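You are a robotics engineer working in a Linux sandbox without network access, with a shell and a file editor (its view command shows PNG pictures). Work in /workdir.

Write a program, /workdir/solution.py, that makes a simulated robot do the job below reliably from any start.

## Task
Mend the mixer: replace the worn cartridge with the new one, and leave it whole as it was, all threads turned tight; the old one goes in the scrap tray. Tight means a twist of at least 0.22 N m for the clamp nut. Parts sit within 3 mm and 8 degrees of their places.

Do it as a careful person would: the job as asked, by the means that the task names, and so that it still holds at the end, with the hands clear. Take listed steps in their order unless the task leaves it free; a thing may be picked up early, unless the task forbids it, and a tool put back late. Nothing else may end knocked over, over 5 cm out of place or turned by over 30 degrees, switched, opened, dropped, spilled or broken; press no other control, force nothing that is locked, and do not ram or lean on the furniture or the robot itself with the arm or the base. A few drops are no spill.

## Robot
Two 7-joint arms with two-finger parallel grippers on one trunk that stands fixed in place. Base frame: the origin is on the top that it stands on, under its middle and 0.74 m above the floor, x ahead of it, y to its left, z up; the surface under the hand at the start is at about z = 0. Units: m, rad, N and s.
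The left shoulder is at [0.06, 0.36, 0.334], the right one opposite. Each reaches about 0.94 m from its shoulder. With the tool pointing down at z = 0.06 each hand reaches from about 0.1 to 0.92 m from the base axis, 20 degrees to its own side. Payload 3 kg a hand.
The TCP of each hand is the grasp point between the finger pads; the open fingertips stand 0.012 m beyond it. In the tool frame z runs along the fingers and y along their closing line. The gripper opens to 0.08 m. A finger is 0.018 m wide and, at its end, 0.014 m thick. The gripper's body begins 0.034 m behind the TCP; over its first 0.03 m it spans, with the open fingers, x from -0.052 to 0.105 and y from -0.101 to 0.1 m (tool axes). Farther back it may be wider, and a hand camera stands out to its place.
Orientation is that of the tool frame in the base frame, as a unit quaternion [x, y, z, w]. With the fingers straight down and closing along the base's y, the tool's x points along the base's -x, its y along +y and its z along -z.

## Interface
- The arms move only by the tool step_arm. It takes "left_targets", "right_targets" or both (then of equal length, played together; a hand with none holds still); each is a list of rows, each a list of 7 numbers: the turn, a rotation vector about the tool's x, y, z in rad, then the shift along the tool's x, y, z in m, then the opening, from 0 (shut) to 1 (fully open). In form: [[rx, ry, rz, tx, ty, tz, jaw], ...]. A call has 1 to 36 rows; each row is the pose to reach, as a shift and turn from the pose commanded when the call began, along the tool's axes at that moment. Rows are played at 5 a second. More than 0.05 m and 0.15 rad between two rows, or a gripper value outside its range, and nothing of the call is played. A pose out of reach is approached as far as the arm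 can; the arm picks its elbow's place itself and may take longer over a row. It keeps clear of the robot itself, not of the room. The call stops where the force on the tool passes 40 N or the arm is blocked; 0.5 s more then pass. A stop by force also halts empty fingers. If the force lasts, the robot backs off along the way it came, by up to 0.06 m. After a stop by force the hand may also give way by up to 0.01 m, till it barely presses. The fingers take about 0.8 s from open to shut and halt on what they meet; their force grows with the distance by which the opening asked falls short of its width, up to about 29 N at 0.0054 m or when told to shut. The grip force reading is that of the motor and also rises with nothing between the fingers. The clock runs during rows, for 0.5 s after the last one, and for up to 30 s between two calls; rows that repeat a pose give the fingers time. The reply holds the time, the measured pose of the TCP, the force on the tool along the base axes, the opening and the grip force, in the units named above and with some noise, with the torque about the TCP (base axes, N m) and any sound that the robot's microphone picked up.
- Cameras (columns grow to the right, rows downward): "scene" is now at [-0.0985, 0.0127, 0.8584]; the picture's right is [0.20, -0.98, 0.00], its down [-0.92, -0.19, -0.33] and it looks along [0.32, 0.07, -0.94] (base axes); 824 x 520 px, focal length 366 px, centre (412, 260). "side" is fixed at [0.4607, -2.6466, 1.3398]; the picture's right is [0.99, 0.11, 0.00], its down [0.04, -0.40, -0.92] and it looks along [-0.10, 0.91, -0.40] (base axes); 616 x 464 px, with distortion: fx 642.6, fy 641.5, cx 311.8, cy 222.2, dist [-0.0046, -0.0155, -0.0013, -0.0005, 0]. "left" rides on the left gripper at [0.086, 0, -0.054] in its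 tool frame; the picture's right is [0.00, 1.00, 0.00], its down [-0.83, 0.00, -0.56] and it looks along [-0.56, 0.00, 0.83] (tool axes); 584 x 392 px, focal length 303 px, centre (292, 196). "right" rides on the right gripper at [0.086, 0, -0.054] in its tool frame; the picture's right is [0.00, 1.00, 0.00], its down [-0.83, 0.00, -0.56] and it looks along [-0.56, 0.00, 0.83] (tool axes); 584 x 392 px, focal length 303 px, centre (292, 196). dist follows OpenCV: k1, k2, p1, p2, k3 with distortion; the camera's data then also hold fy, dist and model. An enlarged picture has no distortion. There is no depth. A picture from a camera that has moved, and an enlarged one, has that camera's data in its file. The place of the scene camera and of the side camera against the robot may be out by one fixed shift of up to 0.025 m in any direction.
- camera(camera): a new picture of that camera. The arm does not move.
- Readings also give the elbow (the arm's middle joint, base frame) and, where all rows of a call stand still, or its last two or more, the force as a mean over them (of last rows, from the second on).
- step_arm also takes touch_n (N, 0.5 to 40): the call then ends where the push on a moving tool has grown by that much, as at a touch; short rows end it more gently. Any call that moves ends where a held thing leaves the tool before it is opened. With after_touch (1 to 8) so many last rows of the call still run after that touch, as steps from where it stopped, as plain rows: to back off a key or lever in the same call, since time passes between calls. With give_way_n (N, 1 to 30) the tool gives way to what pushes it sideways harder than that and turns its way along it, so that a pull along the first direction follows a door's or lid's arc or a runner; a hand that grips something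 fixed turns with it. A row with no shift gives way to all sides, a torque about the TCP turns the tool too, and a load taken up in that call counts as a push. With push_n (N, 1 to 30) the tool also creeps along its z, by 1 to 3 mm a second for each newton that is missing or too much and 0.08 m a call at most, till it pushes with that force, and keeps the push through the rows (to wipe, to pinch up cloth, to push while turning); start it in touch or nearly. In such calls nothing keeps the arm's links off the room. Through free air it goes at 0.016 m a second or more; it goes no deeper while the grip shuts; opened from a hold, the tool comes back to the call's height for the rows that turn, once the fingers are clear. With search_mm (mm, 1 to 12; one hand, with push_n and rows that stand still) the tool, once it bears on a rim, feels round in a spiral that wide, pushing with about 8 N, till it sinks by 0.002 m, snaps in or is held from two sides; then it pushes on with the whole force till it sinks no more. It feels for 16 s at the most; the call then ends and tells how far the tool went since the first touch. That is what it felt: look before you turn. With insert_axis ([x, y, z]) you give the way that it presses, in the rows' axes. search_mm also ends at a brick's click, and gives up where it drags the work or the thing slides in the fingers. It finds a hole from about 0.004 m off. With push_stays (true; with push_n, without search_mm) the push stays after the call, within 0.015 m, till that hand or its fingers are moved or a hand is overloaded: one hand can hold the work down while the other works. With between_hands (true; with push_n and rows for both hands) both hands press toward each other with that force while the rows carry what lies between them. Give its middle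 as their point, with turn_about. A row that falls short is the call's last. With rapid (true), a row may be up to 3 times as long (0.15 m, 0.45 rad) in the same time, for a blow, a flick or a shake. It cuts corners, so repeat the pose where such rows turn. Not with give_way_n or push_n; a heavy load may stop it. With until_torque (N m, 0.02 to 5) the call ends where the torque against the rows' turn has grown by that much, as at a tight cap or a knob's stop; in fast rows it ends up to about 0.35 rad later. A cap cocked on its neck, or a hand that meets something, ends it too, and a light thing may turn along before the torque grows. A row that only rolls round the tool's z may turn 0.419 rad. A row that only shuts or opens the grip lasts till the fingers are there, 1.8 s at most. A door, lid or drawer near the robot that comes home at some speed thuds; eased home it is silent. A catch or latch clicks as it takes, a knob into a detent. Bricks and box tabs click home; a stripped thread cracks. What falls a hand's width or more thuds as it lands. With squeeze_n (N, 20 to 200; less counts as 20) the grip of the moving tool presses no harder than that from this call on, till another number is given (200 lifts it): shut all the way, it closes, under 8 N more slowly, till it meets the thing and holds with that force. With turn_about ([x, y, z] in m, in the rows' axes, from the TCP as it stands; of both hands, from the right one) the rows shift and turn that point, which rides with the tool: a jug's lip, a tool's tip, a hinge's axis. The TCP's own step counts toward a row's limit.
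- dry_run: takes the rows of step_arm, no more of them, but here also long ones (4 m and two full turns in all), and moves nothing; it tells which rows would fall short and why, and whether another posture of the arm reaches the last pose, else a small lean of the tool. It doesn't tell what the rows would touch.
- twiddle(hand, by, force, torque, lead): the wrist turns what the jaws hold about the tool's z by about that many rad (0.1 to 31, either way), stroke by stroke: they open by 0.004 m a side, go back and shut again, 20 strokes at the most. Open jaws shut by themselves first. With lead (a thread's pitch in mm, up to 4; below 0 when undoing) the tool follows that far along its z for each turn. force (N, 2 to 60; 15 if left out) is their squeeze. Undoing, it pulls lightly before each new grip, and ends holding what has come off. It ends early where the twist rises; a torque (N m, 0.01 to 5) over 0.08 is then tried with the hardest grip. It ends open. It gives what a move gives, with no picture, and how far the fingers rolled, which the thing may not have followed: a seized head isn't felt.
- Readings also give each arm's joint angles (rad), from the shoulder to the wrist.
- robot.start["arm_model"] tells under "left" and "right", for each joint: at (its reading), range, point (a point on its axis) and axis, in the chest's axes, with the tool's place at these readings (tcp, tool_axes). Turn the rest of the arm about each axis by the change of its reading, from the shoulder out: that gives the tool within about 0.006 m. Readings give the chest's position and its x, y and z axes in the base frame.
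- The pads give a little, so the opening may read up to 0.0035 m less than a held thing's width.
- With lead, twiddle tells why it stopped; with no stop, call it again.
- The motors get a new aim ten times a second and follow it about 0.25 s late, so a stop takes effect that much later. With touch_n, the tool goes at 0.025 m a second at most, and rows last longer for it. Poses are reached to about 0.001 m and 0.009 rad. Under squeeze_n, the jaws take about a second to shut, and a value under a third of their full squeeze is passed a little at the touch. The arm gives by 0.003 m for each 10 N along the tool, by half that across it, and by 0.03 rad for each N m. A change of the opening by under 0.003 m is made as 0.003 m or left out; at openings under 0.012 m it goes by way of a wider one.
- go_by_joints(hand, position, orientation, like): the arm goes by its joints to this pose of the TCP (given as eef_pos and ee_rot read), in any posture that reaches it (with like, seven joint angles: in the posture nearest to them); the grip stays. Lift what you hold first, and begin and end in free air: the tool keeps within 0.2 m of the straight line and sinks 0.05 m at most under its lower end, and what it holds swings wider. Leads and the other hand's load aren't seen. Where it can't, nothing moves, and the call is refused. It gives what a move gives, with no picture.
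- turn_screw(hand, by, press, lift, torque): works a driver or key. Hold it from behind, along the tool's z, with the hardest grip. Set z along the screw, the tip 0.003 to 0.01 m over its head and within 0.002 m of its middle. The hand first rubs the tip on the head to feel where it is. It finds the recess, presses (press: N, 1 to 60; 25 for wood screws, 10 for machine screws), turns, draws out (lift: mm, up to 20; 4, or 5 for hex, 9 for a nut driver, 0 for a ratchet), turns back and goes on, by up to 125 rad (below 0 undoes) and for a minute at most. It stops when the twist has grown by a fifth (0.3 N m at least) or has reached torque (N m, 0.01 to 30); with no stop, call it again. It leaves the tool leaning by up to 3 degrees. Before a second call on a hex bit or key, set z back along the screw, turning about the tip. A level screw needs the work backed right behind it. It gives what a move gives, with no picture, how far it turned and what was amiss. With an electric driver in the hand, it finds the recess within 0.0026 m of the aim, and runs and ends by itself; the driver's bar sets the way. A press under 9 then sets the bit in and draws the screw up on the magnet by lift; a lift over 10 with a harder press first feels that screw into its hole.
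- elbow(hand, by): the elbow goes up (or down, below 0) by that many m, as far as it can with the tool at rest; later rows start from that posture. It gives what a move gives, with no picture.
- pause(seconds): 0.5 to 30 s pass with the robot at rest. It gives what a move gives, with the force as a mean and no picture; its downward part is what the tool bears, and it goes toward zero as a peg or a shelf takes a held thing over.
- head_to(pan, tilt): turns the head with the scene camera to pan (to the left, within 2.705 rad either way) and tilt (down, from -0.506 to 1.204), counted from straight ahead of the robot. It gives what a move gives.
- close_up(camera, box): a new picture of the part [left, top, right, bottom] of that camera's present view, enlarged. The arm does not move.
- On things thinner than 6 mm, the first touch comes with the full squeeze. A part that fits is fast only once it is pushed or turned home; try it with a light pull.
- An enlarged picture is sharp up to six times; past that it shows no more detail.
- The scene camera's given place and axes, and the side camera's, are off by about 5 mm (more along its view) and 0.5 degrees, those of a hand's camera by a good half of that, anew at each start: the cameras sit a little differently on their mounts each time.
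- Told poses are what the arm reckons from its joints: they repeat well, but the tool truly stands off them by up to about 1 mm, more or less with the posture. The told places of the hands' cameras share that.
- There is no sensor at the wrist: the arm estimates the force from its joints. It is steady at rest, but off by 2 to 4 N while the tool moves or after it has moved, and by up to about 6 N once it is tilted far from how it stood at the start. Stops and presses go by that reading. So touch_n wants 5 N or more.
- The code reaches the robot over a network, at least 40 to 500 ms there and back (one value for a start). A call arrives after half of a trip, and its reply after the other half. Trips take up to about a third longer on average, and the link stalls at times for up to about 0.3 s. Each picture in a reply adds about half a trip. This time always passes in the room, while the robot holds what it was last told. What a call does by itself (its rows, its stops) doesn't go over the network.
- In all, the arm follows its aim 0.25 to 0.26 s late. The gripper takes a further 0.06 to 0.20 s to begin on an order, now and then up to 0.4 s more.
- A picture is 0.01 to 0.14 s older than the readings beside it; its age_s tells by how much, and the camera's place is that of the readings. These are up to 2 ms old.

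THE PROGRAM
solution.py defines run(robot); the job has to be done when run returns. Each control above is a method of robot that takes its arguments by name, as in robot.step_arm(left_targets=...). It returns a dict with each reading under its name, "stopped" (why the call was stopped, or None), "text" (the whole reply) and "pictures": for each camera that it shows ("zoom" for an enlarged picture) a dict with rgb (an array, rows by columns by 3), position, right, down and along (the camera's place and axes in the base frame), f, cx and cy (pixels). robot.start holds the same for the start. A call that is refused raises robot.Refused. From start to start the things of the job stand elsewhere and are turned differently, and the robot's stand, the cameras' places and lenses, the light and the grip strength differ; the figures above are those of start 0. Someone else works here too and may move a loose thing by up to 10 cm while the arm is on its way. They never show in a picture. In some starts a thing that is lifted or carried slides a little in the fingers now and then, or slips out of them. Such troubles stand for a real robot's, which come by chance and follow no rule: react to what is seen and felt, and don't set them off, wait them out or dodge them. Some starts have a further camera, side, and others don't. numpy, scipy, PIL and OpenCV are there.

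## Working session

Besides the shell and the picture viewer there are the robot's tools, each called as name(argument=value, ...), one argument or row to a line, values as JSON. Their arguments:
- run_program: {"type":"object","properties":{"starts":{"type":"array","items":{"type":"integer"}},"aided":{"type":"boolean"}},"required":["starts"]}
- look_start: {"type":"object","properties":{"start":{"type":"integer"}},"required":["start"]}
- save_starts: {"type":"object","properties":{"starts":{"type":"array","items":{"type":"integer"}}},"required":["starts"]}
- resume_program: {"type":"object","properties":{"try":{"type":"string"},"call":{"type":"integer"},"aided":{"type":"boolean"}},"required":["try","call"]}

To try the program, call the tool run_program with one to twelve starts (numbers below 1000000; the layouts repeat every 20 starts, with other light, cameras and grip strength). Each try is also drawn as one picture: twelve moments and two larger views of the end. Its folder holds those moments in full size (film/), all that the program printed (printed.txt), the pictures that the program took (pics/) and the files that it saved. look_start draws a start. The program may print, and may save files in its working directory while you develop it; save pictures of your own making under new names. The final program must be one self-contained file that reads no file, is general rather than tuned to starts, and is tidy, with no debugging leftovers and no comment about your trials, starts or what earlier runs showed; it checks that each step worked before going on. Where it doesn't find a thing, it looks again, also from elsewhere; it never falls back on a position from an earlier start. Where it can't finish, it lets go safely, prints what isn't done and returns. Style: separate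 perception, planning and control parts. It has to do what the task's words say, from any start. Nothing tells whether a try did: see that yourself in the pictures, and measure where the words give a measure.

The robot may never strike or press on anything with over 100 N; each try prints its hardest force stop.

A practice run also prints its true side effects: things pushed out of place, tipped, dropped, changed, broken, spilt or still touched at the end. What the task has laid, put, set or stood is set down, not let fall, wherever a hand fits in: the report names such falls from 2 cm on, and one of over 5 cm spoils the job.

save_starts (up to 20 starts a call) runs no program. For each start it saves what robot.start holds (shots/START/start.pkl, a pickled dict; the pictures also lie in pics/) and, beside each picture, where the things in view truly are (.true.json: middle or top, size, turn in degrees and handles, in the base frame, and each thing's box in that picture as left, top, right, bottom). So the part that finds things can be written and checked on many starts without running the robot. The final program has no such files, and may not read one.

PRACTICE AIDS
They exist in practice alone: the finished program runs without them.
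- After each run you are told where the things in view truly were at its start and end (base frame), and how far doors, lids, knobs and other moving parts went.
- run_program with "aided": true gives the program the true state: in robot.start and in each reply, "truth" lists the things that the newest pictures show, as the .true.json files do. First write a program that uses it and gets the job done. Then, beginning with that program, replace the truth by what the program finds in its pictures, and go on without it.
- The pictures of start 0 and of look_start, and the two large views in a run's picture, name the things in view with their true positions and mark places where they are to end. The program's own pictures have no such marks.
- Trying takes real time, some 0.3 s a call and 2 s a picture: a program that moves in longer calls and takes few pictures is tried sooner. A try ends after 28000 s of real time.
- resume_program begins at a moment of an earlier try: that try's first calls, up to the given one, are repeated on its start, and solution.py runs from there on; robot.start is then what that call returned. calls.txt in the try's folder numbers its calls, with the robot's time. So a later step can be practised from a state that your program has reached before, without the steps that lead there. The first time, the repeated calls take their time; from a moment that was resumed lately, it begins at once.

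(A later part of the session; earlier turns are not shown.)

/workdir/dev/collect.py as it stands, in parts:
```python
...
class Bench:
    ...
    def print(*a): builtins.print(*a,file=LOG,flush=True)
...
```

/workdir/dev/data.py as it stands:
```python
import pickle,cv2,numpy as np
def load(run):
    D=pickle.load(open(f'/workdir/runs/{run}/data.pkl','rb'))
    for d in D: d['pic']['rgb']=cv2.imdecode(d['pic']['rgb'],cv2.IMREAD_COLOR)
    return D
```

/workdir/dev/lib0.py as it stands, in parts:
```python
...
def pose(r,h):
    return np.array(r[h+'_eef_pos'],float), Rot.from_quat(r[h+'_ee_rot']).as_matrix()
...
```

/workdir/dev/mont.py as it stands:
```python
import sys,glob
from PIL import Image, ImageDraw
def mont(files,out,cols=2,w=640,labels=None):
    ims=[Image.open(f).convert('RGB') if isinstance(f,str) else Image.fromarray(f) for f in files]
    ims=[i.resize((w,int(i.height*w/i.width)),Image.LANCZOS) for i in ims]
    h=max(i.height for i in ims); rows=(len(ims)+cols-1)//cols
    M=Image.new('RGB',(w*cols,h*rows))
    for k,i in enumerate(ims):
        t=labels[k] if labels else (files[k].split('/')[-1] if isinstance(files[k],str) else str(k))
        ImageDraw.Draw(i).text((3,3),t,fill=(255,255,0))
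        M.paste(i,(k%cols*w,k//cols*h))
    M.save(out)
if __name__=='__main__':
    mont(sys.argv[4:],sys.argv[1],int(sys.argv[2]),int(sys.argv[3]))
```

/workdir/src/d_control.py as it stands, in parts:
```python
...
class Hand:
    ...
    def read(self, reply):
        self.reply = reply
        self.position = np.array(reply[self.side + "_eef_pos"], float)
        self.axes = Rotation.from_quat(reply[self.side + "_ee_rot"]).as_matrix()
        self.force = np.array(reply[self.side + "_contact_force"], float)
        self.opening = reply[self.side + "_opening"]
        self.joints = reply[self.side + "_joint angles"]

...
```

```bash
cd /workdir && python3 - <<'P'
import sys; sys.path.insert(0,'dev')
from data import load
from mont import mont
D=load('016_start4')
for i,d in enumerate(D): print(i,d['tag'],d['cam'],d['pic']['rgb'].shape,round(d['pic']['f']),d['box'] if 'box' in d else None)
idx=[0,2,3,4,7,8]
mont([D[i]['pic']['rgb'] for i in idx],'m.png',2,800,[f"{i} {D[i]['tag']}" for i in idx])
P
cat dev/collect.py
```

```text
0 scene scene (520, 824, 3) 385 [0, 0, 824, 520]
1 scene scene (520, 824, 3) 1162 [258, 184, 531, 356]
2 calib right (392, 584, 3) 459 [100, 0, 486, 259]
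3 calib right (392, 584, 3) 456 [97, 0, 485, 259]
4 calib right (392, 584, 3) 456 [97, 0, 485, 259]
5 calib right (392, 584, 3) 363 [46, 0, 534, 327]
6 calib right (392, 584, 3) 512 [119, 83, 465, 314]
7 table new right (392, 584, 3) 706 [166, 81, 417, 249]
8 table new right (392, 584, 3) 703 [165, 79, 417, 248]
9 table new right (392, 584, 3) 832 [185, 66, 398, 208]
10 mixer lever right (392, 584, 3) 592 [143, 98, 442, 299]
11 mixer lever right (392, 584, 3) 590 [142, 97, 442, 298]
12 inhand lever right (392, 584, 3) 374 [55, 74, 528, 392]
13 inhand lever right (392, 584, 3) 374 [55, 74, 528, 392]
14 table lever right (392, 584, 3) 404 [73, 47, 511, 341]
15 table lever right (392, 584, 3) 406 [74, 46, 510, 339]
16 table lever right (392, 584, 3) 405 [74, 47, 511, 340]
17 mixer sleeve right (392, 584, 3) 592 [143, 98, 442, 299]
18 mixer sleeve right (392, 584, 3) 588 [140, 97, 441, 298]
19 inhand sleeve right (392, 584, 3) 374 [55, 74, 528, 392]
20 inhand sleeve right (392, 584, 3) 374 [55, 74, 528, 392]
21 table sleeve right (392, 584, 3) 679 [161, 106, 422, 281]
22 table sleeve right (392, 584, 3) 676 [160, 104, 422, 280]
23 table sleeve right (392, 584, 3) 672 [159, 103, 422, 280]
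24 mixer nut right (392, 584, 3) 592 [142, 99, 440, 300]
25 mixer nut right (392, 584, 3) 592 [141, 97, 440, 298]
26 inhand nut right (392, 584, 3) 374 [55, 74, 528, 392]
27 inhand nut right (392, 584, 3) 374 [55, 74, 528, 392]
28 table nut right (392, 584, 3) 672 [159, 102, 422, 279]
29 table nut right (392, 584, 3) 1826 [243, 25, 340, 90]
30 table nut right (392, 584, 3) 1801 [243, 31, 341, 97]
31 mixer ring right (392, 584, 3) 586 [140, 95, 442, 298]
32 mixer ring right (392, 584, 3) 588 [144, 98, 445, 300]
33 inhand ring right (392, 584, 3) 374 [55, 74, 528, 392]
34 inhand ring right (392, 584, 3) 374 [55, 74, 528, 392]
35 table ring right (392, 584, 3) 664 [157, 96, 423, 275]
36 table ring right (392, 584, 3) 668 [163, 98, 428, 276]
37 table ring right (392, 584, 3) 674 [168, 104, 431, 280]
38 mixer old right (392, 584, 3) 622 [147, 89, 432, 280]
39 mixer old right (392, 584, 3) 626 [152, 91, 435, 281]
40 inhand old right (392, 584, 3) 429 [85, 115, 498, 392]
41 inhand old right (392, 584, 3) 429 [85, 115, 498, 392]
42 table old right (392, 584, 3) 668 [157, 98, 422, 276]
43 table old right (392, 584, 3) 671 [164, 100, 428, 277]
44 table old right (392, 584, 3) 672 [167, 104, 429, 281]
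45 mixer none right (392, 584, 3) 560 [133, 101, 449, 313]
46 mixer none right (392, 584, 3) 561 [137, 102, 452, 314]
47 tray left (392, 584, 3) 303 [0, 0, 584, 392]
48 scene end scene (520, 824, 3) 385 [0, 0, 824, 520]
49 scene end scene (520, 824, 3) 985 [295, 162, 617, 365]
NAMES={'mixer lever':'lever','cover sleeve':'sleeve','clamp nut':'nut','pressure ring':'ring','worn cartridge':'old','new cartridge':'new'}
class Bench:
    def margin(self,xy): return min(0.58-xy[0],0.5-abs(xy[1]))
def absorb(world,reply,known):
    for t in reply.get('truth',[]):
        h=np.radians(t['yaw']-90)
        if t['name']=='scrap tray' and 'top' in t: world.tray=Place(np.array(t['top'][:2]),np.radians(t['yaw']))
        elif t['name']=='mixer leaflet': world.leaflet=Place(np.array(t['centre'][:2])+0.0965*unit(h),h+np.pi)
        elif t['name'] in NAMES:
            n=NAMES[t['name']]; xy=np.array(t['centre'][:2])-unit(h)*{'lever':0.0298,'new':0.0015,'old':0.0015}.get(n,0)
            known[n]=(xy,h,t['foot_top_z'][0],t['tilt'])
            if n in world.loose:
                if np.linalg.norm(world.loose[n].xy-xy)>0.004: print('  MOVED',n,world.loose[n].xy,xy.round(3),t['tilt'])
                world.loose[n]=Place(xy,h)
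def run(robot):
    np.set_printoptions(suppress=True,precision=4)
    try: run1(robot)
    except Trouble as e: print('TROUBLE',e)
def run1(robot):
    world=World(bench=Bench(),fitted=['old','ring','nut','sleeve','lever']); known={}
    absorb(world,robot.start,known)
    world.mixer=Place(known['sleeve'][0],np.pi); world.loose['new']=Place(*known['new'][:2])
    hands={s:Hand(robot,s) for s in SHOULDERS}; R=hands['right']; M=world.mixer.xy
    import builtins; LOG=open('log.txt','w')
    def print(*a): builtins.print(*a,file=LOG,flush=True)
    def log(tag,H,extra=''):
        r=H.reply; print(f"[{tag}] t={r['time_s']} {H.side[0]} p={H.position} F={H.force} o={H.opening} g={r[H.side+'_finger_force']}",[l for l in r['text'].split('\n') if l.startswith(('heard','fingers rolled','sank','went'))],extra)
    import pickle; DATA=[]
    def shot(tag,H,P=None,size=0.12,cam=None):
        cam=cam or H.side
        pic=robot.start['pictures'][cam]; h,w=pic['rgb'].shape[:2]
        if cam=='scene': c,Rm=pic['position'],np.array([pic['right'],pic['down'],pic['along']])
        else:
            c=H.position+H.axes@[0.086,0,-0.054]; Rm=(H.axes@np.array([[0,1,0],[-0.827,0,-0.563],[-0.563,0,0.827]]).T).T
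        if P is None: box=[0,0,w,h]
        else:
            d=Rm@(np.array(P)-c); u,v=pic['cx']+pic['f']*d[0]/d[2],pic['cy']+pic['f']*d[1]/d[2]
            hh=min(h/2,max(h/12,pic['f']*size/2/d[2])); hw=hh*w/h
            u=np.clip(u,hw,w-hw); v=np.clip(v,hh,h-hh); box=[int(u-hw),int(v-hh),int(u+hw),int(v+hh)]
        r=robot.close_up(camera=cam,box=box); p=dict(r['pictures']['zoom'])
        p['rgb']=cv2.imencode('.png',p['rgb'])[1]
        DATA.append(dict(tag=tag,cam=cam,pic=p,truth=r.get('truth'),pos=H.position.copy(),axes=H.axes.copy(),opening=H.opening,M=M,box=box))
        pickle.dump(DATA,open('data.pkl','wb'))
    def views(tag,H,xy,z,size,yaws=(0,1.2,2.4),rise=0.075):
        for y in yaws:
            ys=wrist_yaws(H.side,xy,y)
            if not ys: continue
            p=np.array([*xy,z+rise])
            while hand_room(world,p,ys[0],0.08)<0.02: p[2]+=0.01
            goto(H,p,ys[0],0.08); shot(tag,H,[*xy,z],size)
    def inhand(tag,H,n):
        shot('inhand '+n,H,H.position+H.axes@[0,0,0.02 if n in('old','new') else 0.003],0.1)
        absorb(world,robot.camera(camera=H.side),known)
        xy,h,z,tilt=known[n]; d=H.axes.T@(np.array([*xy,z])-H.position)
        print(f'   inhand {n} {tag}',(d*1000).round(1),'yaw',round(np.degrees(wrap(h-H.yaw-np.pi))),'tilt',tilt,'o',H.opening)
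    def goto(H,p,yaw,opening=None,load=None,stride=0.03):
        H.follow(route(world,H.side,H.aim,H.yaw,np.array(p,float),yaw,H.opening if opening is None else opening,load),None if opening is None else opening/0.08,stride)
    def rest(H):
        s=1 if H.side=='left' else -1
        if abs(H.aim[1])>0.62: return
        goto(H,[0.27,s*0.65,0.36],s*0.5)
    def put(H,n,xy,floor,yaw):
        k=KINDS[n]
        goto(H,[*xy,floor+k.grip_height+0.04],yaw,load=load_points(n))
        inhand('before put',H,n)
        H.shift([0,0,-0.03]); t=H.feel_down(0.016); log('put '+n,H,f'expected {floor+k.grip_height} {t}')
        H.set_opening(approach_opening(n)); H.shift([0,0,0.065])
        world.loose[n]=Place(xy,yaw+np.pi)
        absorb(world,robot.camera(camera=H.side),known)
    def pick(H,n,allowed=None,liked=0.0):
        k=KINDS[n]
        for i in range(4):
            pl=world.loose[n]; p=np.array([*pl.xy,k.grip_height])
            yaw,gap=ranked_yaws(world,H.side,p,approach_opening(n),(n,),liked(pl) if callable(liked) else liked,allowed(pl) if allowed else None)[0]
            goto(H,p+[0,0,0.065],yaw,approach_opening(n))
            absorb(world,robot.camera(camera=H.side),known); absorb(world,robot.camera(camera='scene'),known)
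            if np.linalg.norm(world.loose[n].xy-pl.xy)<0.01: break
        pl=world.loose[n]
        H.descend_onto([*pl.xy,k.grip_height],yaw); H.set_opening(0); log('pick '+n,H,f'gap {gap:.3f} yaw {yaw:.2f}')
        del world.loose[n]
        H.shift([0,0,0.03],0.01); inhand('after pick',H,n)
        return wrap(pl.heading-yaw)
    def take(H,n):
        k=KINDS[n]; yaw=wrist_yaws(H.side,M,0.0)[0]
        goto(H,[*M,0.2],yaw,approach_opening(n))
        H.descend_onto([*M,k.seat+k.grip_height],yaw)
        if n=='nut':
            for i in range(4):
                why=H.twiddle(by=-30,force=30,lead=-1.5); log('undo',H,why)
                if 'come off' in why: break
        else:
            H.set_opening(0); log('grip '+n,H); H.shift([0,0,0.014],0.002); log('pull',H)
        world.fitted.remove(n)
        top=max([0.1]+[KINDS[m].seat+KINDS[m].height for m in world.fitted])
        H.shift([0,0,top+0.015+k.grip_height-H.position[2]],0.01)
        if n=='nut':
            print(H.joints); H.follow([(H.aim,yaw)]); print(H.joints)
        inhand('after take',H,n)

    def recover(H,n,e):
        log('SLIP '+n,H,str(e)[:40]); robot.pause(seconds=2)
        known.pop(n,None)
        absorb(world,robot.camera(camera='scene'),known); absorb(world,robot.camera(camera=H.side),known)
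        H.set_opening(0.08); H.shift([0,0,max(0.001,0.22-H.position[2])]); rest(H)
        absorb(world,robot.camera(camera='scene'),known)
        print('  LANDED',n,known.get(n))
        if n not in known or known[n][3]>10: raise Trouble('not upright')
        if known[n][2]>0.05:
            if n not in world.fitted: world.fitted.append(n)
        else: world.loose[n]=Place(*known[n][:2])

    for H in hands.values(): rest(H)
    shot('scene',R,None,cam='scene'); shot('scene',R,[0.28,0.05,0],0.42,cam='scene')
    for y,off,z,pitch in ((-0.6,0.0,0.2,0),(0.9,0.0,0.2,0),(2.4,0.0,0.2,0),(0.0,0.05,0.24,-0.3),(1.6,-0.03,0.2,0.2)):
        p=np.array([*(M+off*unit(y)),z]); goto(R,p,y,0.08); R.follow([(p,y,pitch)])
        shot('calib',R,[*M,0.03],0.2)
    views('table new',R,world.loose['new'].xy,0.04,0.1,rise=0.085)
    for n in ('lever','sleeve','nut','ring','old'):
        views('mixer '+n,R,M,KINDS[n].seat+0.02,0.1,yaws=(0,1.5),rise=0.07)
        spot=free_spot(world,n,['right'],M+[0.05,-0.1])
        take(R,n); put(R,n,spot.xy,0,0.0)
        if n=='nut': R.shift([0,0,0.13]); R.straighten(0.0)
        views('table '+n,R,spot.xy,KINDS[n].height/2,0.15 if n=='lever' else 0.09,yaws=(0,0.9,1.8))
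    views('mixer none',R,M,0.09,0.1,yaws=(0,1.5),rise=0.06)
    p=np.array([*world.tray.xy,0.2]); H=R if reaches('right',p) else hands['left']
    if H is not R: rest(R)
    goto(H,p,ranked_yaws(world,H.side,p,0.08)[0][0],0.08); shot('tray',H)
    rest(H); shot('scene end',R,None,cam='scene'); shot('scene end',R,[0.3,-0.1,0],0.5,cam='scene')
```

View /workdir/m.png

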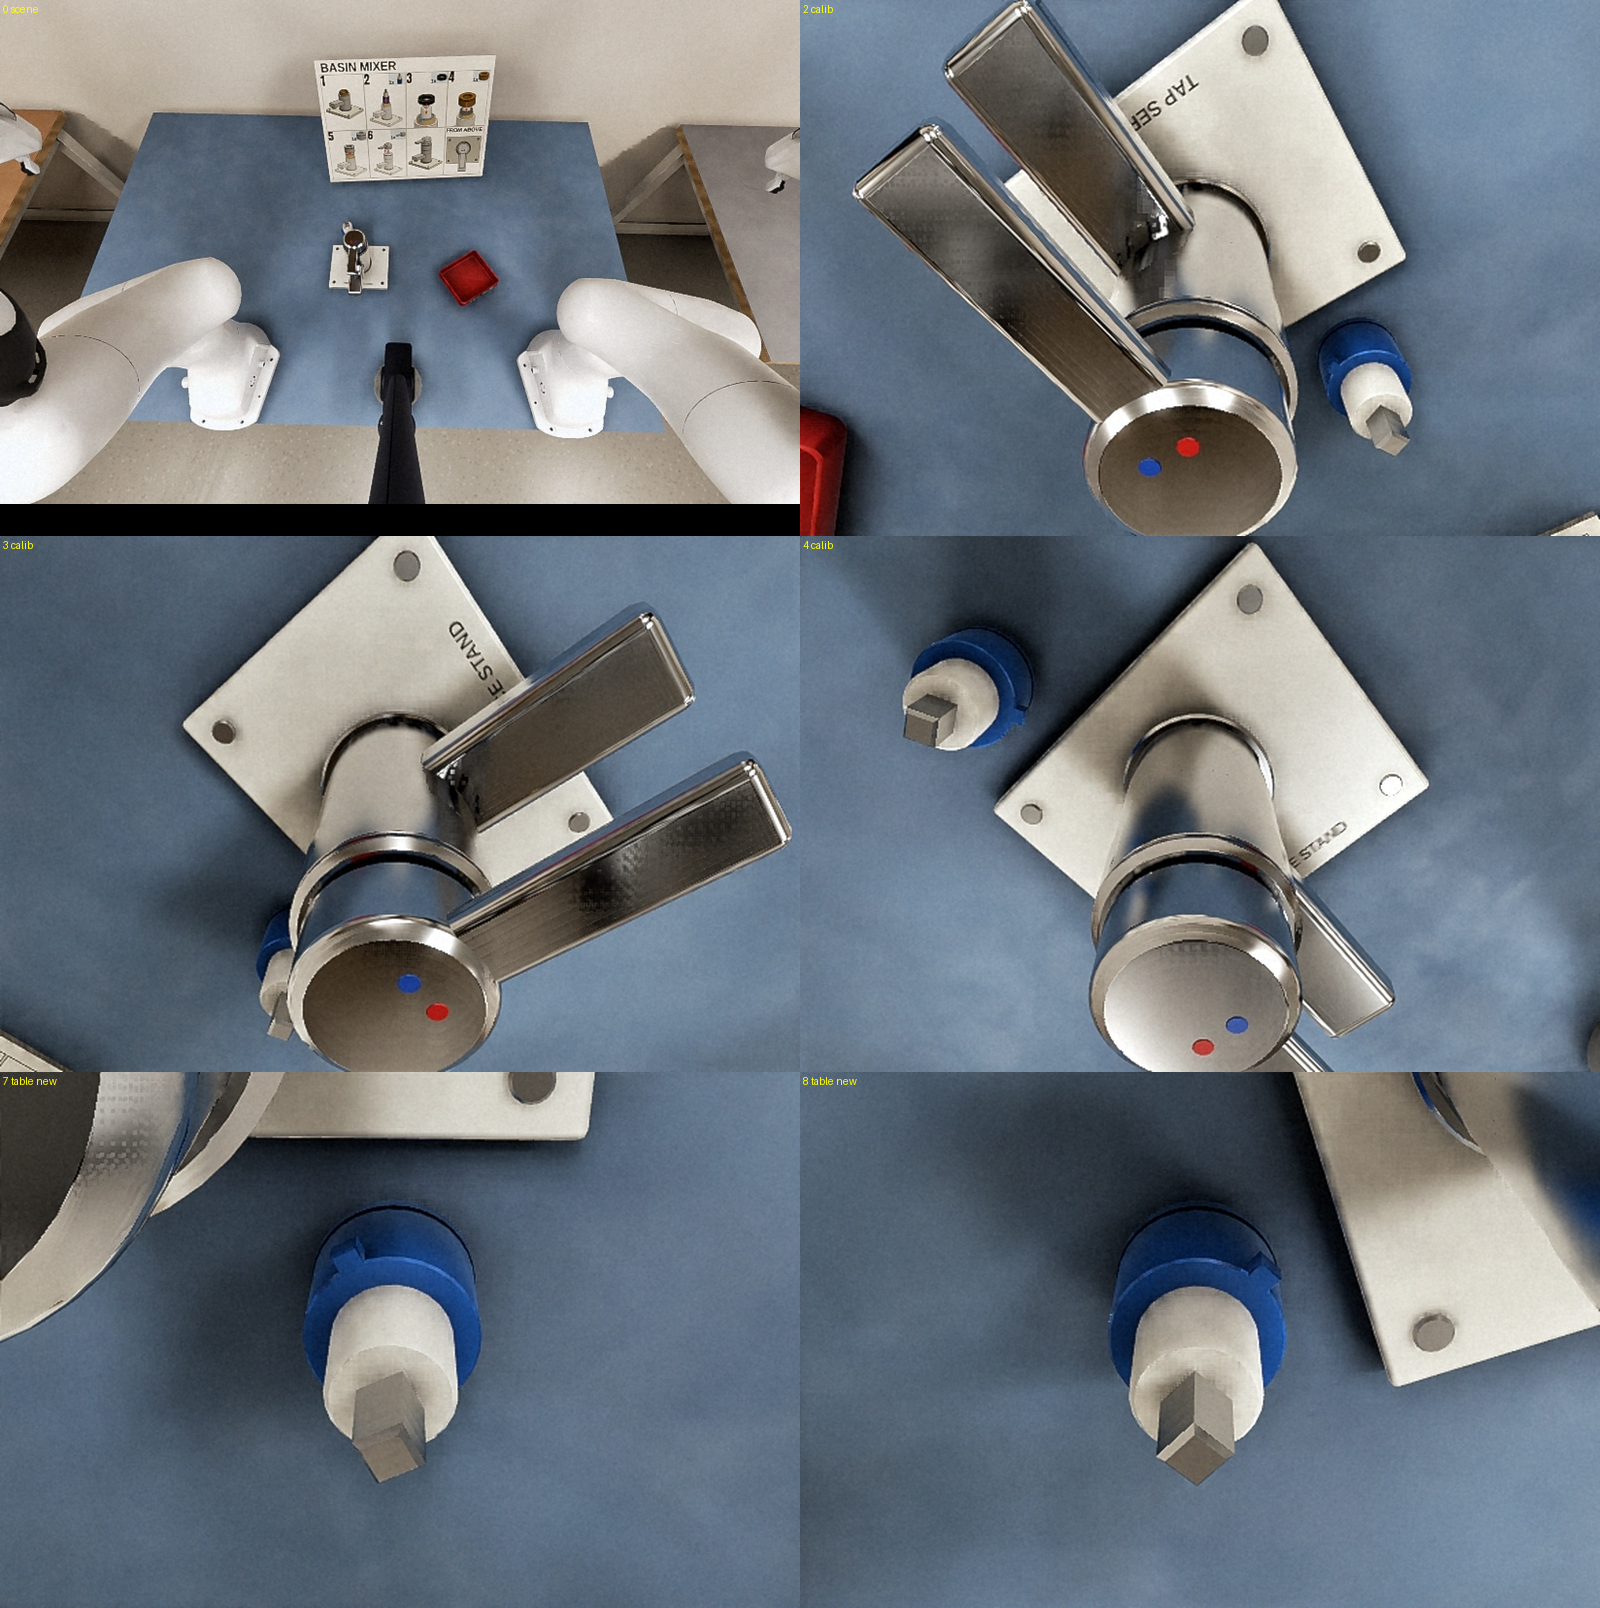

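```bash
cd /workdir && python3 - <<'P'
import sys; sys.path.insert(0,'dev')
from data import load
from mont import mont
D=load('016_start4')
idx=[12,14,15,17,19,21,24,26,28,31,33,35]
mont([D[i]['pic']['rgb'] for i in idx],'m.png',3,584,[f"{i} {D[i]['tag']}" for i in idx])
idx=[38,39,40,42,45,46,47,48,49]
mont([D[i]['pic']['rgb'] for i in idx],'m2.png',3,584,[f"{i} {D[i]['tag']}" for i in idx])
P
```

```text
(no output)
```

View /workdir/m.png

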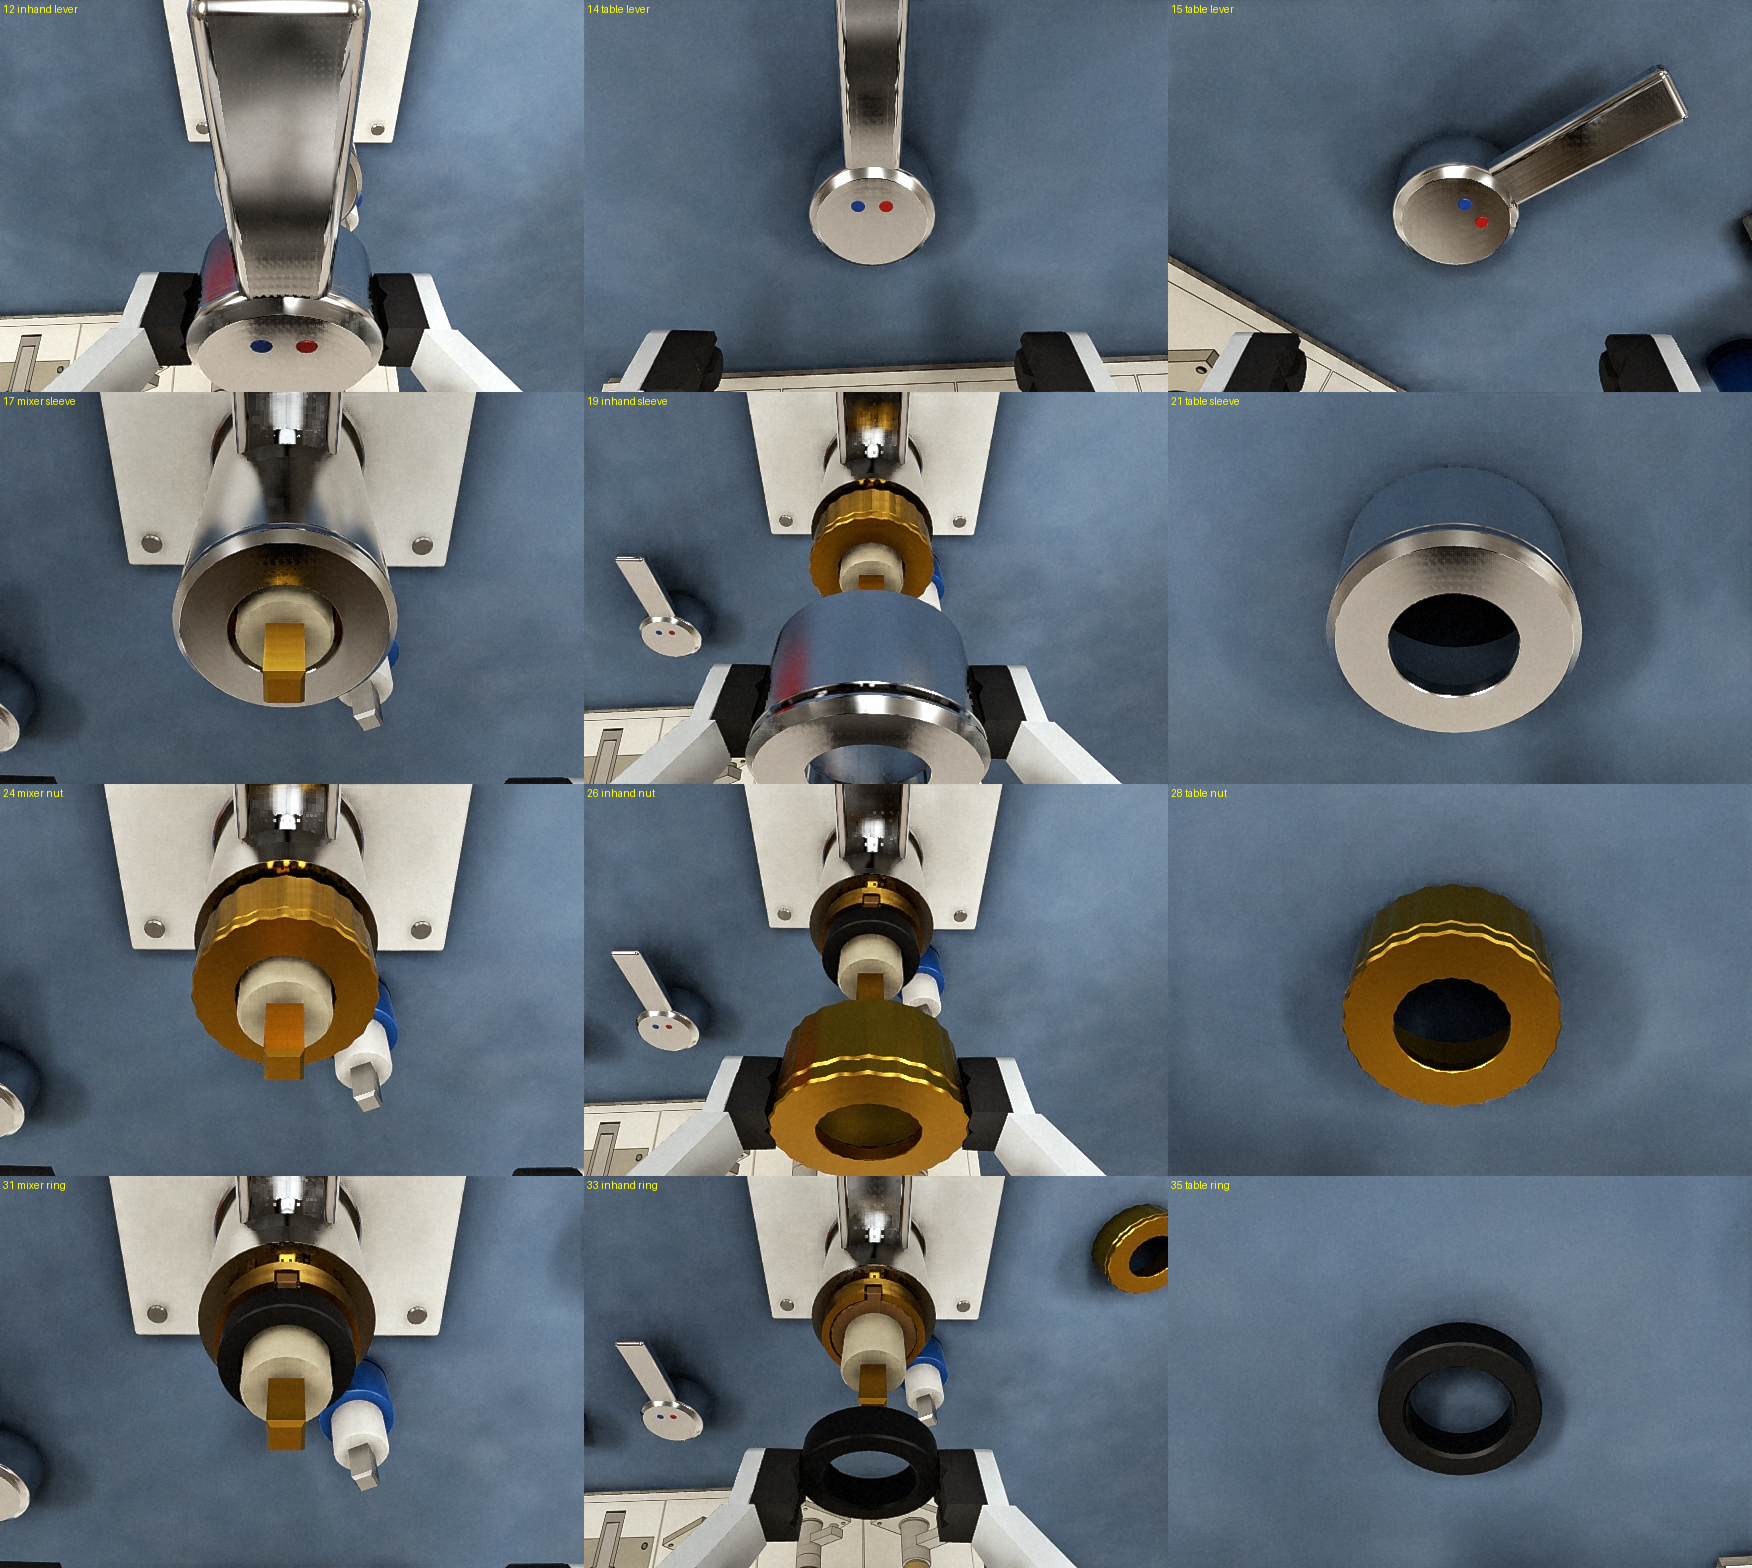

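View /workdir/m2.png

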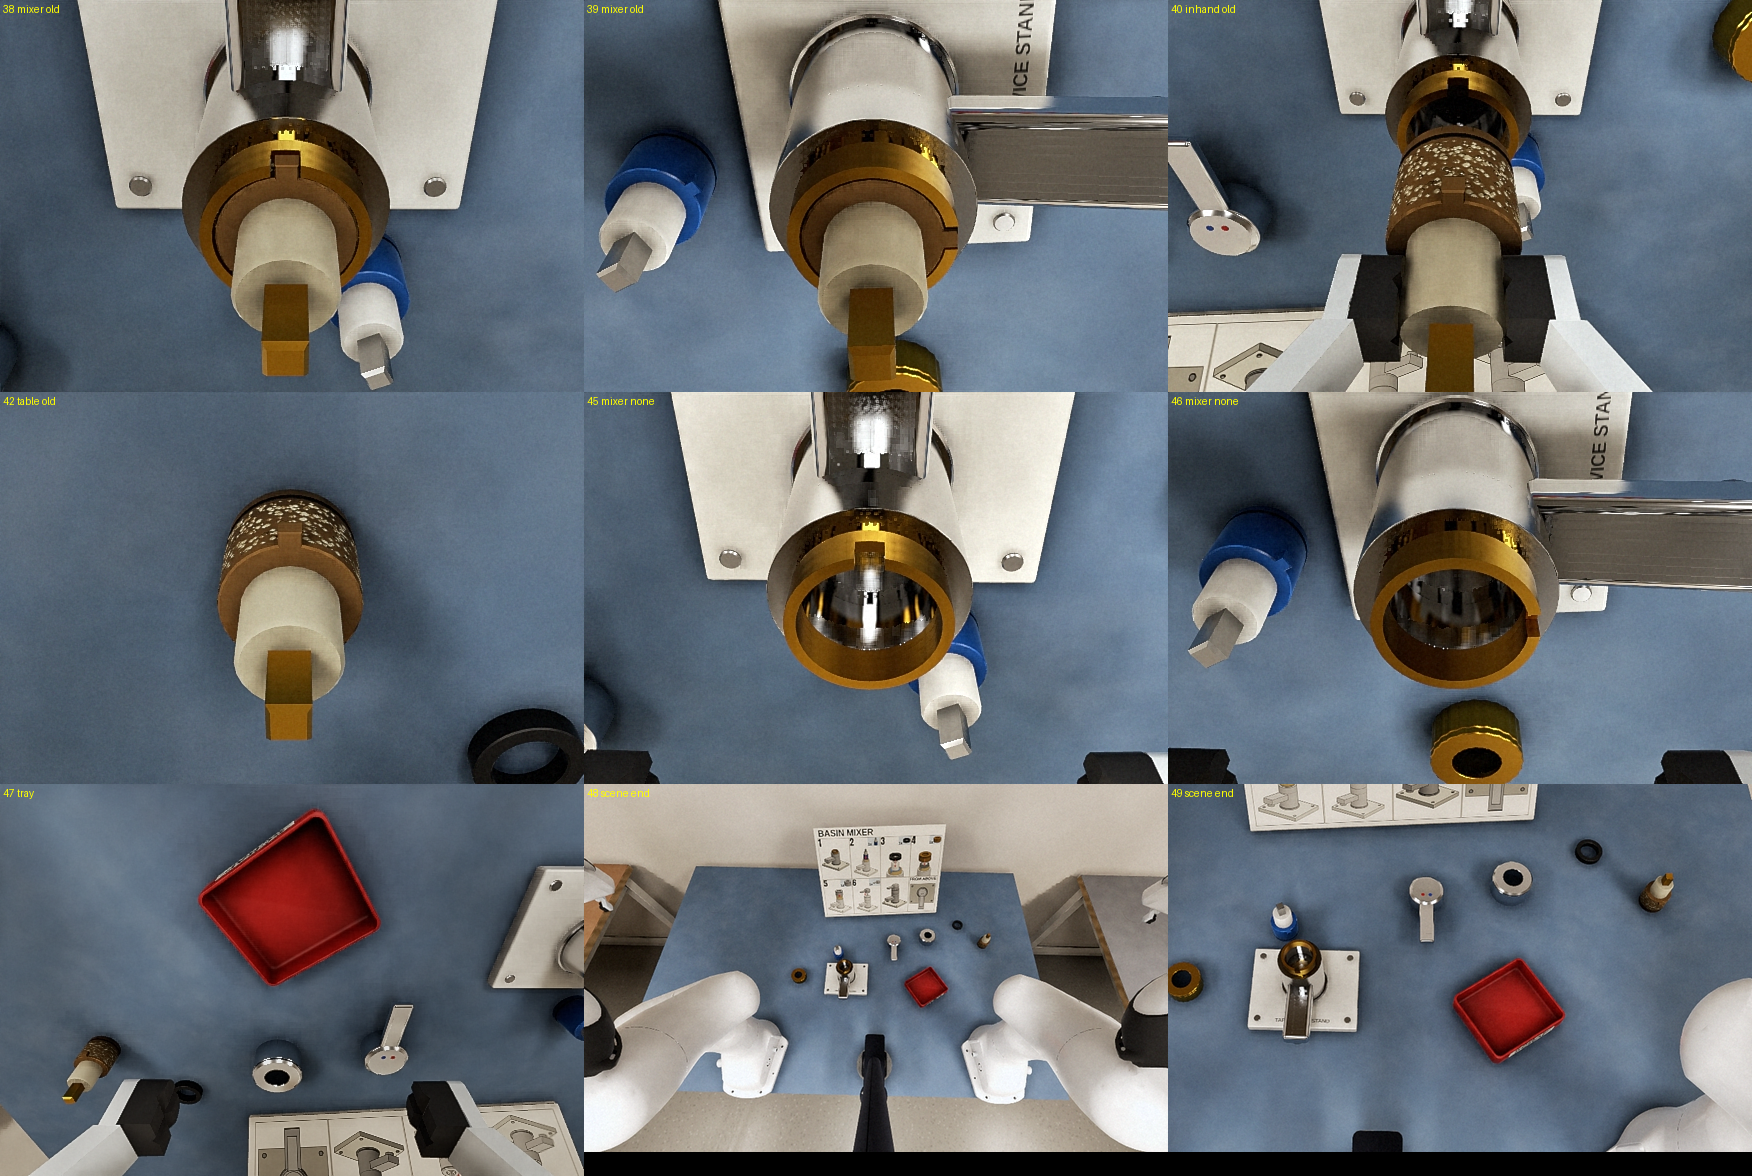

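```bash
cd /workdir && python3 - <<'P'
import sys,json; sys.path.insert(0,'dev')
from data import load
import numpy as np
D=load('016_start4')
d=D[2]; print({k:v for k,v in d['pic'].items() if k!='rgb'}); print(d['pos'],d['axes'],d['M'])
for t in D[48]['truth']: print({k:v for k,v in t.items() if k!='box'})
for t in D[0]['truth']: print({k:v for k,v in t.items() if k!='box'})
import pickle
s=pickle.load(open('shots/4/start.pkl','rb')); print([k for k in s]); print({k:v for k,v in s['pictures']['right'].items() if k!='rgb'})
P
```

```text
{'position': array([0.2103, 0.1484, 0.2548]), 'right': array([ 5.641e-01,  8.257e-01, -6.000e-04]), 'down': array([ 0.6834, -0.4666,  0.5615]), 'along': array([ 0.4634, -0.3172, -0.8275]), 'f': 458.9, 'cx': 290.5, 'cy': 296.5, 'age_s': 0.093}
[0.2816 0.0997 0.2005] [[-8.26117275e-01  5.63497915e-01 -5.89432965e-04]
 [ 5.63497915e-01  8.26115277e-01 -1.91016242e-03]
 [-5.89432965e-04 -1.91016242e-03 -9.99998002e-01]] [0.282 0.1  ]
{'name': 'new cartridge', 'centre': [0.364, 0.132, 0.036], 'size': [0.035, 0.038, 0.072], 'yaw': -63.0, 'tilt': 0, 'foot_top_z': [0.0, 0.072]}
{'name': 'pressure ring', 'centre': [0.503, -0.298, 0.005], 'size': [0.037, 0.037, 0.01], 'yaw': -89.0, 'tilt': 0, 'foot_top_z': [0.0, 0.01]}
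{'name': 'clamp nut', 'centre': [0.28, 0.26, 0.011], 'size': [0.048, 0.048, 0.022], 'yaw': 90.0, 'tilt': 0, 'foot_top_z': [0.0, 0.022]}
{'name': 'cover sleeve', 'centre': [0.44, -0.18, 0.016], 'size': [0.054, 0.054, 0.032], 'yaw': -90.0, 'tilt': 0, 'foot_top_z': [0.0, 0.032]}
{'name': 'mixer lever', 'centre': [0.391, -0.06, 0.016], 'size': [0.048, 0.107, 0.032], 'yaw': -90.0, 'tilt': 0, 'foot_top_z': [0.0, 0.032]}
{'name': 'worn cartridge', 'centre': [0.422, -0.379, 0.036], 'size': [0.035, 0.038, 0.072], 'yaw': -90.0, 'tilt': 0, 'foot_top_z': [0.0, 0.072]}
{'name': 'scrap tray', 'top': [0.25, -0.165, 0.004], 'size': [0.104, 0.094], 'yaw': -56.0}
{'name': 'new cartridge', 'centre': [0.364, 0.132, 0.036], 'size': [0.035, 0.038, 0.072], 'yaw': -63.0, 'tilt': 0, 'foot_top_z': [0.0, 0.072]}
{'name': 'cover sleeve', 'centre': [0.282, 0.1, 0.104], 'size': [0.054, 0.054, 0.032], 'yaw': -90.0, 'tilt': 0, 'foot_top_z': [0.088, 0.12]}
{'name': 'mixer lever', 'centre': [0.252, 0.1, 0.139], 'size': [0.048, 0.107, 0.032], 'yaw': -90.0, 'tilt': 0, 'foot_top_z': [0.123, 0.155]}
{'name': 'scrap tray', 'top': [0.25, -0.165, 0.004], 'size': [0.104, 0.094], 'yaw': -56.0}
['stopped', 'text', 'time_s', 'left_eef_pos', 'left_ee_rot', 'left_contact_force', 'left_wrist_torque', 'left_opening', 'left_finger_force', 'left_joint angles', 'left_elbow', 'right_eef_pos', 'right_ee_rot', 'right_contact_force', 'right_wrist_torque', 'right_opening', 'right_finger_force', 'right_joint angles', 'right_elbow', 'chest position', 'chest axes', 'head pan, tilt', 'pictures', 'arm_model']
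{'position': array([ 0.4169, -0.1113,  0.4834]), 'right': array([3.2e-03, 1.0e+00, 7.0e-04]), 'down': array([ 0.8271, -0.0031,  0.5621]), 'along': array([ 0.5621, -0.0012, -0.8271]), 'f': 303.3, 'cx': 292.0, 'cy': 196.0, 'age_s': 0.094}
```

```bash
mkdir -p /workdir/src && cd /workdir && cat > src/a2_geometry.py <<'P'
# =============================================================================
# Geometry: poses and the shapes of the things
# =============================================================================

UP = np.array([0.0, 0.0, 1.0])


def wrap(angle):
    return (angle + np.pi) % (2 * np.pi) - np.pi


def unit(angle):
    """Level unit vectors with these bearings."""
    return np.stack([np.cos(angle), np.sin(angle), np.zeros_like(angle)], -1)


def bearing(vector):
    return float(np.arctan2(vector[1], vector[0]))


def turn(vector):
    return Rotation.from_rotvec(vector).as_matrix()


def turn_between(axes, other):
    """The rotation vector that takes the one set of axes to the other."""
    return Rotation.from_matrix(other @ axes.T).as_rotvec()


@dataclass(frozen=True)
class Pose:
    origin: np.ndarray
    axes: np.ndarray

    @staticmethod
    def level(origin, heading=0.0):
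        return Pose(np.array(origin, float), turn(heading * UP))

    @property
    def heading(self):
        return bearing(self.axes[:, 0])

    @property
    def tilt(self):
        return float(np.arccos(np.clip(self.axes[2, 2], -1, 1)))

    def __matmul__(self, other):
        return Pose(self.outer(other.origin), self.axes @ other.axes)

    def inverse(self):
        return Pose(-self.origin @ self.axes, self.axes.T)

    def outer(self, points):
        return self.origin + np.asarray(points) @ self.axes.T

    def inner(self, points):
        return (np.asarray(points) - self.origin) @ self.axes

    def shifted(self, offset):
        return Pose(self.origin + offset, self.axes)

    def turned(self, vector, about=None):
        about = self.origin if about is None else about
        rotation = turn(vector)
        return Pose(about + rotation @ (self.origin - about), rotation @ self.axes)


def crossing(starts, rays, low, high):
    """Where rays enter and leave a box, as shares of their length."""
    rays = np.where(np.abs(rays) < 1e-9, 1e-9, rays)
    first, second = (low - starts) / rays, (high - starts) / rays
    return (np.maximum(np.minimum(first, second).max(-1), 0.0),
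            np.minimum(np.maximum(first, second).min(-1), 1.0))


class Block:
    """A box, leaning about y if asked."""

    def __init__(self, low, high, lean=0.0):
        low, high = np.array(low, float), np.array(high, float)
        self.pose, self.half = Pose((low + high) / 2, turn([0, lean, 0])), (high - low) / 2

    def edges(self, spacing):
        for along in range(3):
            count = max(2, int(2 * self.half[along] / spacing))
            run = ((np.arange(count) + 0.5) * 2 / count - 1)[:, None] * np.eye(3)[along]
            for signs in ((1, 1), (1, -1), (-1, 1), (-1, -1)):
                corner = np.insert(np.array(signs, float), along, 0.0)
                yield (self.pose.outer((corner + run) * self.half),
                       np.tile(self.pose.axes[:, along], (count, 1)))

    def hides(self, points, eye):
        local = self.pose.inner(points)
        enter, leave = crossing(local, self.pose.inner(eye) - local,
                                0.0002 - self.half, self.half - 0.0002)
        return enter < leave


class Shape:
    """A body of revolution round z, given by its profile of (radius, height) corners, with blocks
    on it and round marks (x, y, z, radius) on its level faces."""
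    GRAIN = 0.0002

    def __init__(self, profile=(), blocks=(), marks=(), spacing=0.002):
        self.profile = np.array(profile, float).reshape(-1, 2)
        self.blocks, self.spacing = blocks, spacing
        circles = [(0, 0, z, r) for r, z in self.profile if r > 0] + list(marks)
        lines = [line for block in blocks for line in block.edges(spacing)]
        for *middle, radius in circles:
            angles = np.linspace(0, 2 * np.pi, max(10, int(2 * np.pi * radius / spacing)), False)
            lines.append((middle + radius * unit(angles), unit(angles + np.pi / 2)))
        self.points, self.tangents = (np.vstack(column) for column in zip(*lines))
        self.low, self.high = self.points.min(0), self.points.max(0)
        if len(self.profile):
            self.corner = np.array([0.0, self.profile[:, 1].min()]) - 2 * self.GRAIN
            cells = np.round((self.profile - self.corner) / self.GRAIN).astype(np.int32)
            cells[self.profile[:, 0] == 0, 0] = -1
            section = cv2.fillPoly(np.zeros(cells.max(0)[::-1] + 3, np.uint8), [cells], 1)
            self.section = cv2.erode(section, np.ones((5, 5), np.uint8)).astype(bool)

    def contours(self, eye):
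        """The lines along which the round sides turn away from the eye."""
        for (r0, z0), (r1, z1) in zip(self.profile, np.roll(self.profile, -1, 0)):
            if z1 - z0 < 0.003 or r0 == 0:
                continue
            flare = (r1 - r0) / (z1 - z0)
            cosine = (r0 + flare * (eye[2] - z0)) / max(np.hypot(*eye[:2]), 1e-6)
            if abs(cosine) < 1:
                count = max(2, int((z1 - z0) / self.spacing))
                shares = ((np.arange(count) + 0.5) / count)[:, None]
                for sign in (1, -1):
                    out = unit(bearing(eye) + sign * np.arccos(cosine))
                    run = (r1 - r0) * out + (z1 - z0) * UP
                    yield (r0 * out + z0 * UP + shares * run,
                           np.tile(run / np.linalg.norm(run), (count, 1)))

    def hides(self, points, eye):
        """Which of these points the shape hides from the eye, all in its own frame."""
        hidden = np.zeros(len(points), bool)
        for block in self.blocks:
            hidden |= block.hides(points, eye)
        if len(self.profile):
            (_, foot), (radius, top) = self.profile.min(0), self.profile.max(0)
            enter, leave = crossing(points, eye - points, np.array([-radius, -radius, foot]),
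                                    np.array([radius, radius, top]))
            met = np.flatnonzero(enter < leave)
            shares = enter[met, None] + (leave - enter)[met, None] * np.linspace(0, 1, 28) ** 1.5
            steps = points[met, None] + shares[..., None] * (eye - points[met])[:, None]
            column = (np.hypot(steps[..., 0], steps[..., 1]) - self.corner[0]) / self.GRAIN
            row = (steps[..., 2] - self.corner[1]) / self.GRAIN
            column = np.minimum(column.round().astype(int), self.section.shape[1] - 1)
            hidden[met] |= self.section[row.round().astype(int), column].any(1)
        return hidden

    def outline(self, eye):
        """Points on the edges that show from the eye, and the edges' directions there."""
        lines = [(self.points, self.tangents), *self.contours(eye)]
        points, tangents = (np.vstack(column) for column in zip(*lines))
        shown = ~self.hides(points, eye)
        return points[shown], tangents[shown]
P
cat > dev/core.py <<'P'
# dev: load the sources as one module
import glob,sys,os
sys.path.insert(0,'/workdir/dev')
def source(pattern='/workdir/src/*.py'):
    G={}
    for f in sorted(glob.glob(pattern)): exec(compile(open(f).read(),f,'exec'),G)
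    return G
P
cat > dev/meas0.py <<'P'
from core import source
import numpy as np, cv2
from data import load
from mont import mont
G=source('/workdir/src/a*.py'); globals().update(G)
D=load('016_start4')
def onplane(p,uv,z):
    A=np.array([p['right'],p['down'],p['along']]).T
    r=A@np.array([(uv[0]+.5-p['cx'])/p['f'],(uv[1]+.5-p['cy'])/p['f'],1])
    return p['position']+r*(z-p['position'][2])/r[2]
s=584/800
for i,pts in ((2,[(1405-800,260),(1254-800,41),(1367-800,251)]),(3,[(183,722-536),(224,732-536),(406,565-536),(579,822-536),(613,820-536)]),(4,[(995-800,809-536),(1252-800,543-536),(1429-800,782-536),(1031-800,813-536),(1250-800,599-536),(1391-800,785-536)])):
    for u,v in pts: print(i,[(onplane(D[i]['pic'],(u*s,v*s),z)-[.282,.1,0]).round(4) for z in (.008,.012)])
for i,pts in ((2,[(1187-800,447),(1149-800,467)]),(3,[(437,1012-536),(408,983-536)]),(4,[(1203-800,1047-536),(1236-800,1024-536)])):
    for u,v in pts: print(i,[(onplane(D[i]['pic'],(u*s,v*s),z)-[.282,.1,0]).round(4) for z in (.155,)])
P
cd dev && python3 meas0.py
```

```text
Traceback (most recent call last):
  File "/workdir/dev/meas0.py", line 5, in <module>
    G=source('/workdir/src/a*.py'); globals().update(G)
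  File "/workdir/dev/core.py", line 6, in source
    for f in sorted(glob.glob(pattern)): exec(compile(open(f).read(),f,'exec'),G)
                                         ~~~~^^^^^^^^^^^^^^^^^^^^^^^^^^^^^^^^^^^^
  File "/workdir/src/a2_geometry.py", line 5, in <module>
    UP = np.array([0.0, 0.0, 1.0])
         ^^
NameError: name 'np' is not defined
```

```bash
cd /workdir && mkdir -p old && mv src/a_head.py src/c_plan.py src/d_control.py old/ && mv src/a2_geometry.py src/20_geometry.py && cat > src/10_head.py <<'P'
"""Replace the worn cartridge of a basin mixer with the new one.

The mixer is taken apart from the top (lever, cover sleeve, clamp nut, pressure
ring), the worn cartridge goes into the scrap tray, and the mixer is built up
again round the new cartridge in the order of its leaflet.

Lengths are in metres and angles in radians, in the robot's base frame.
"""
from dataclasses import dataclass, field
from functools import cached_property

import cv2
import numpy as np
from scipy import ndimage
from scipy.spatial.transform import Rotation


class Trouble(Exception):
    """A step did not work."""


class Slipped(Trouble):
    """The part has left the fingers."""
P
sed -i 's#/workdir/src/a\*.py#/workdir/src/[12]*.py#' dev/meas0.py && cd dev && python3 meas0.py
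```

```text
2 [array([0.055 , 0.0648, 0.008 ]), array([0.053 , 0.0645, 0.012 ])]
2 [array([-0.0464,  0.0544,  0.008 ]), array([-0.0468,  0.0543,  0.012 ])]
2 [array([0.0427, 0.0536, 0.008 ]), array([0.0409, 0.0535, 0.012 ])]
3 [array([ 0.0526, -0.0675,  0.008 ]), array([ 0.0509, -0.0675,  0.012 ])]
3 [array([ 0.0431, -0.0551,  0.008 ]), array([ 0.0415, -0.0553,  0.012 ])]
3 [array([-0.0466, -0.0548,  0.008 ]), array([-0.0467, -0.055 ,  0.012 ])]
3 [array([-0.0459,  0.0641,  0.008 ]), array([-0.0461,  0.0619,  0.012 ])]
3 [array([-0.0576,  0.0723,  0.008 ]), array([-0.0576,  0.07  ,  0.012 ])]
4 [array([0.0464, 0.0739, 0.008 ]), array([0.0467, 0.0717, 0.012 ])]
4 [array([ 0.0459, -0.0651,  0.008 ]), array([ 0.0462, -0.065 ,  0.012 ])]
4 [array([-0.0657, -0.0654,  0.008 ]), array([-0.0636, -0.0653,  0.012 ])]
4 [array([0.0352, 0.0642, 0.008 ]), array([0.0356, 0.0623, 0.012 ])]
4 [array([ 0.0338, -0.0541,  0.008 ]), array([ 0.0343, -0.0541,  0.012 ])]
4 [array([-0.0563, -0.0533,  0.008 ]), array([-0.0544, -0.0534,  0.012 ])]
2 [array([-0.0087,  0.0028,  0.155 ])]
2 [array([-0.0088, -0.0067,  0.155 ])]
3 [array([-0.0062,  0.0044,  0.155 ])]
3 [array([-0.0062, -0.0054,  0.155 ])]
4 [array([-0.0075,  0.0065,  0.155 ])]
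4 [array([-0.0073, -0.0031,  0.155 ])]
```

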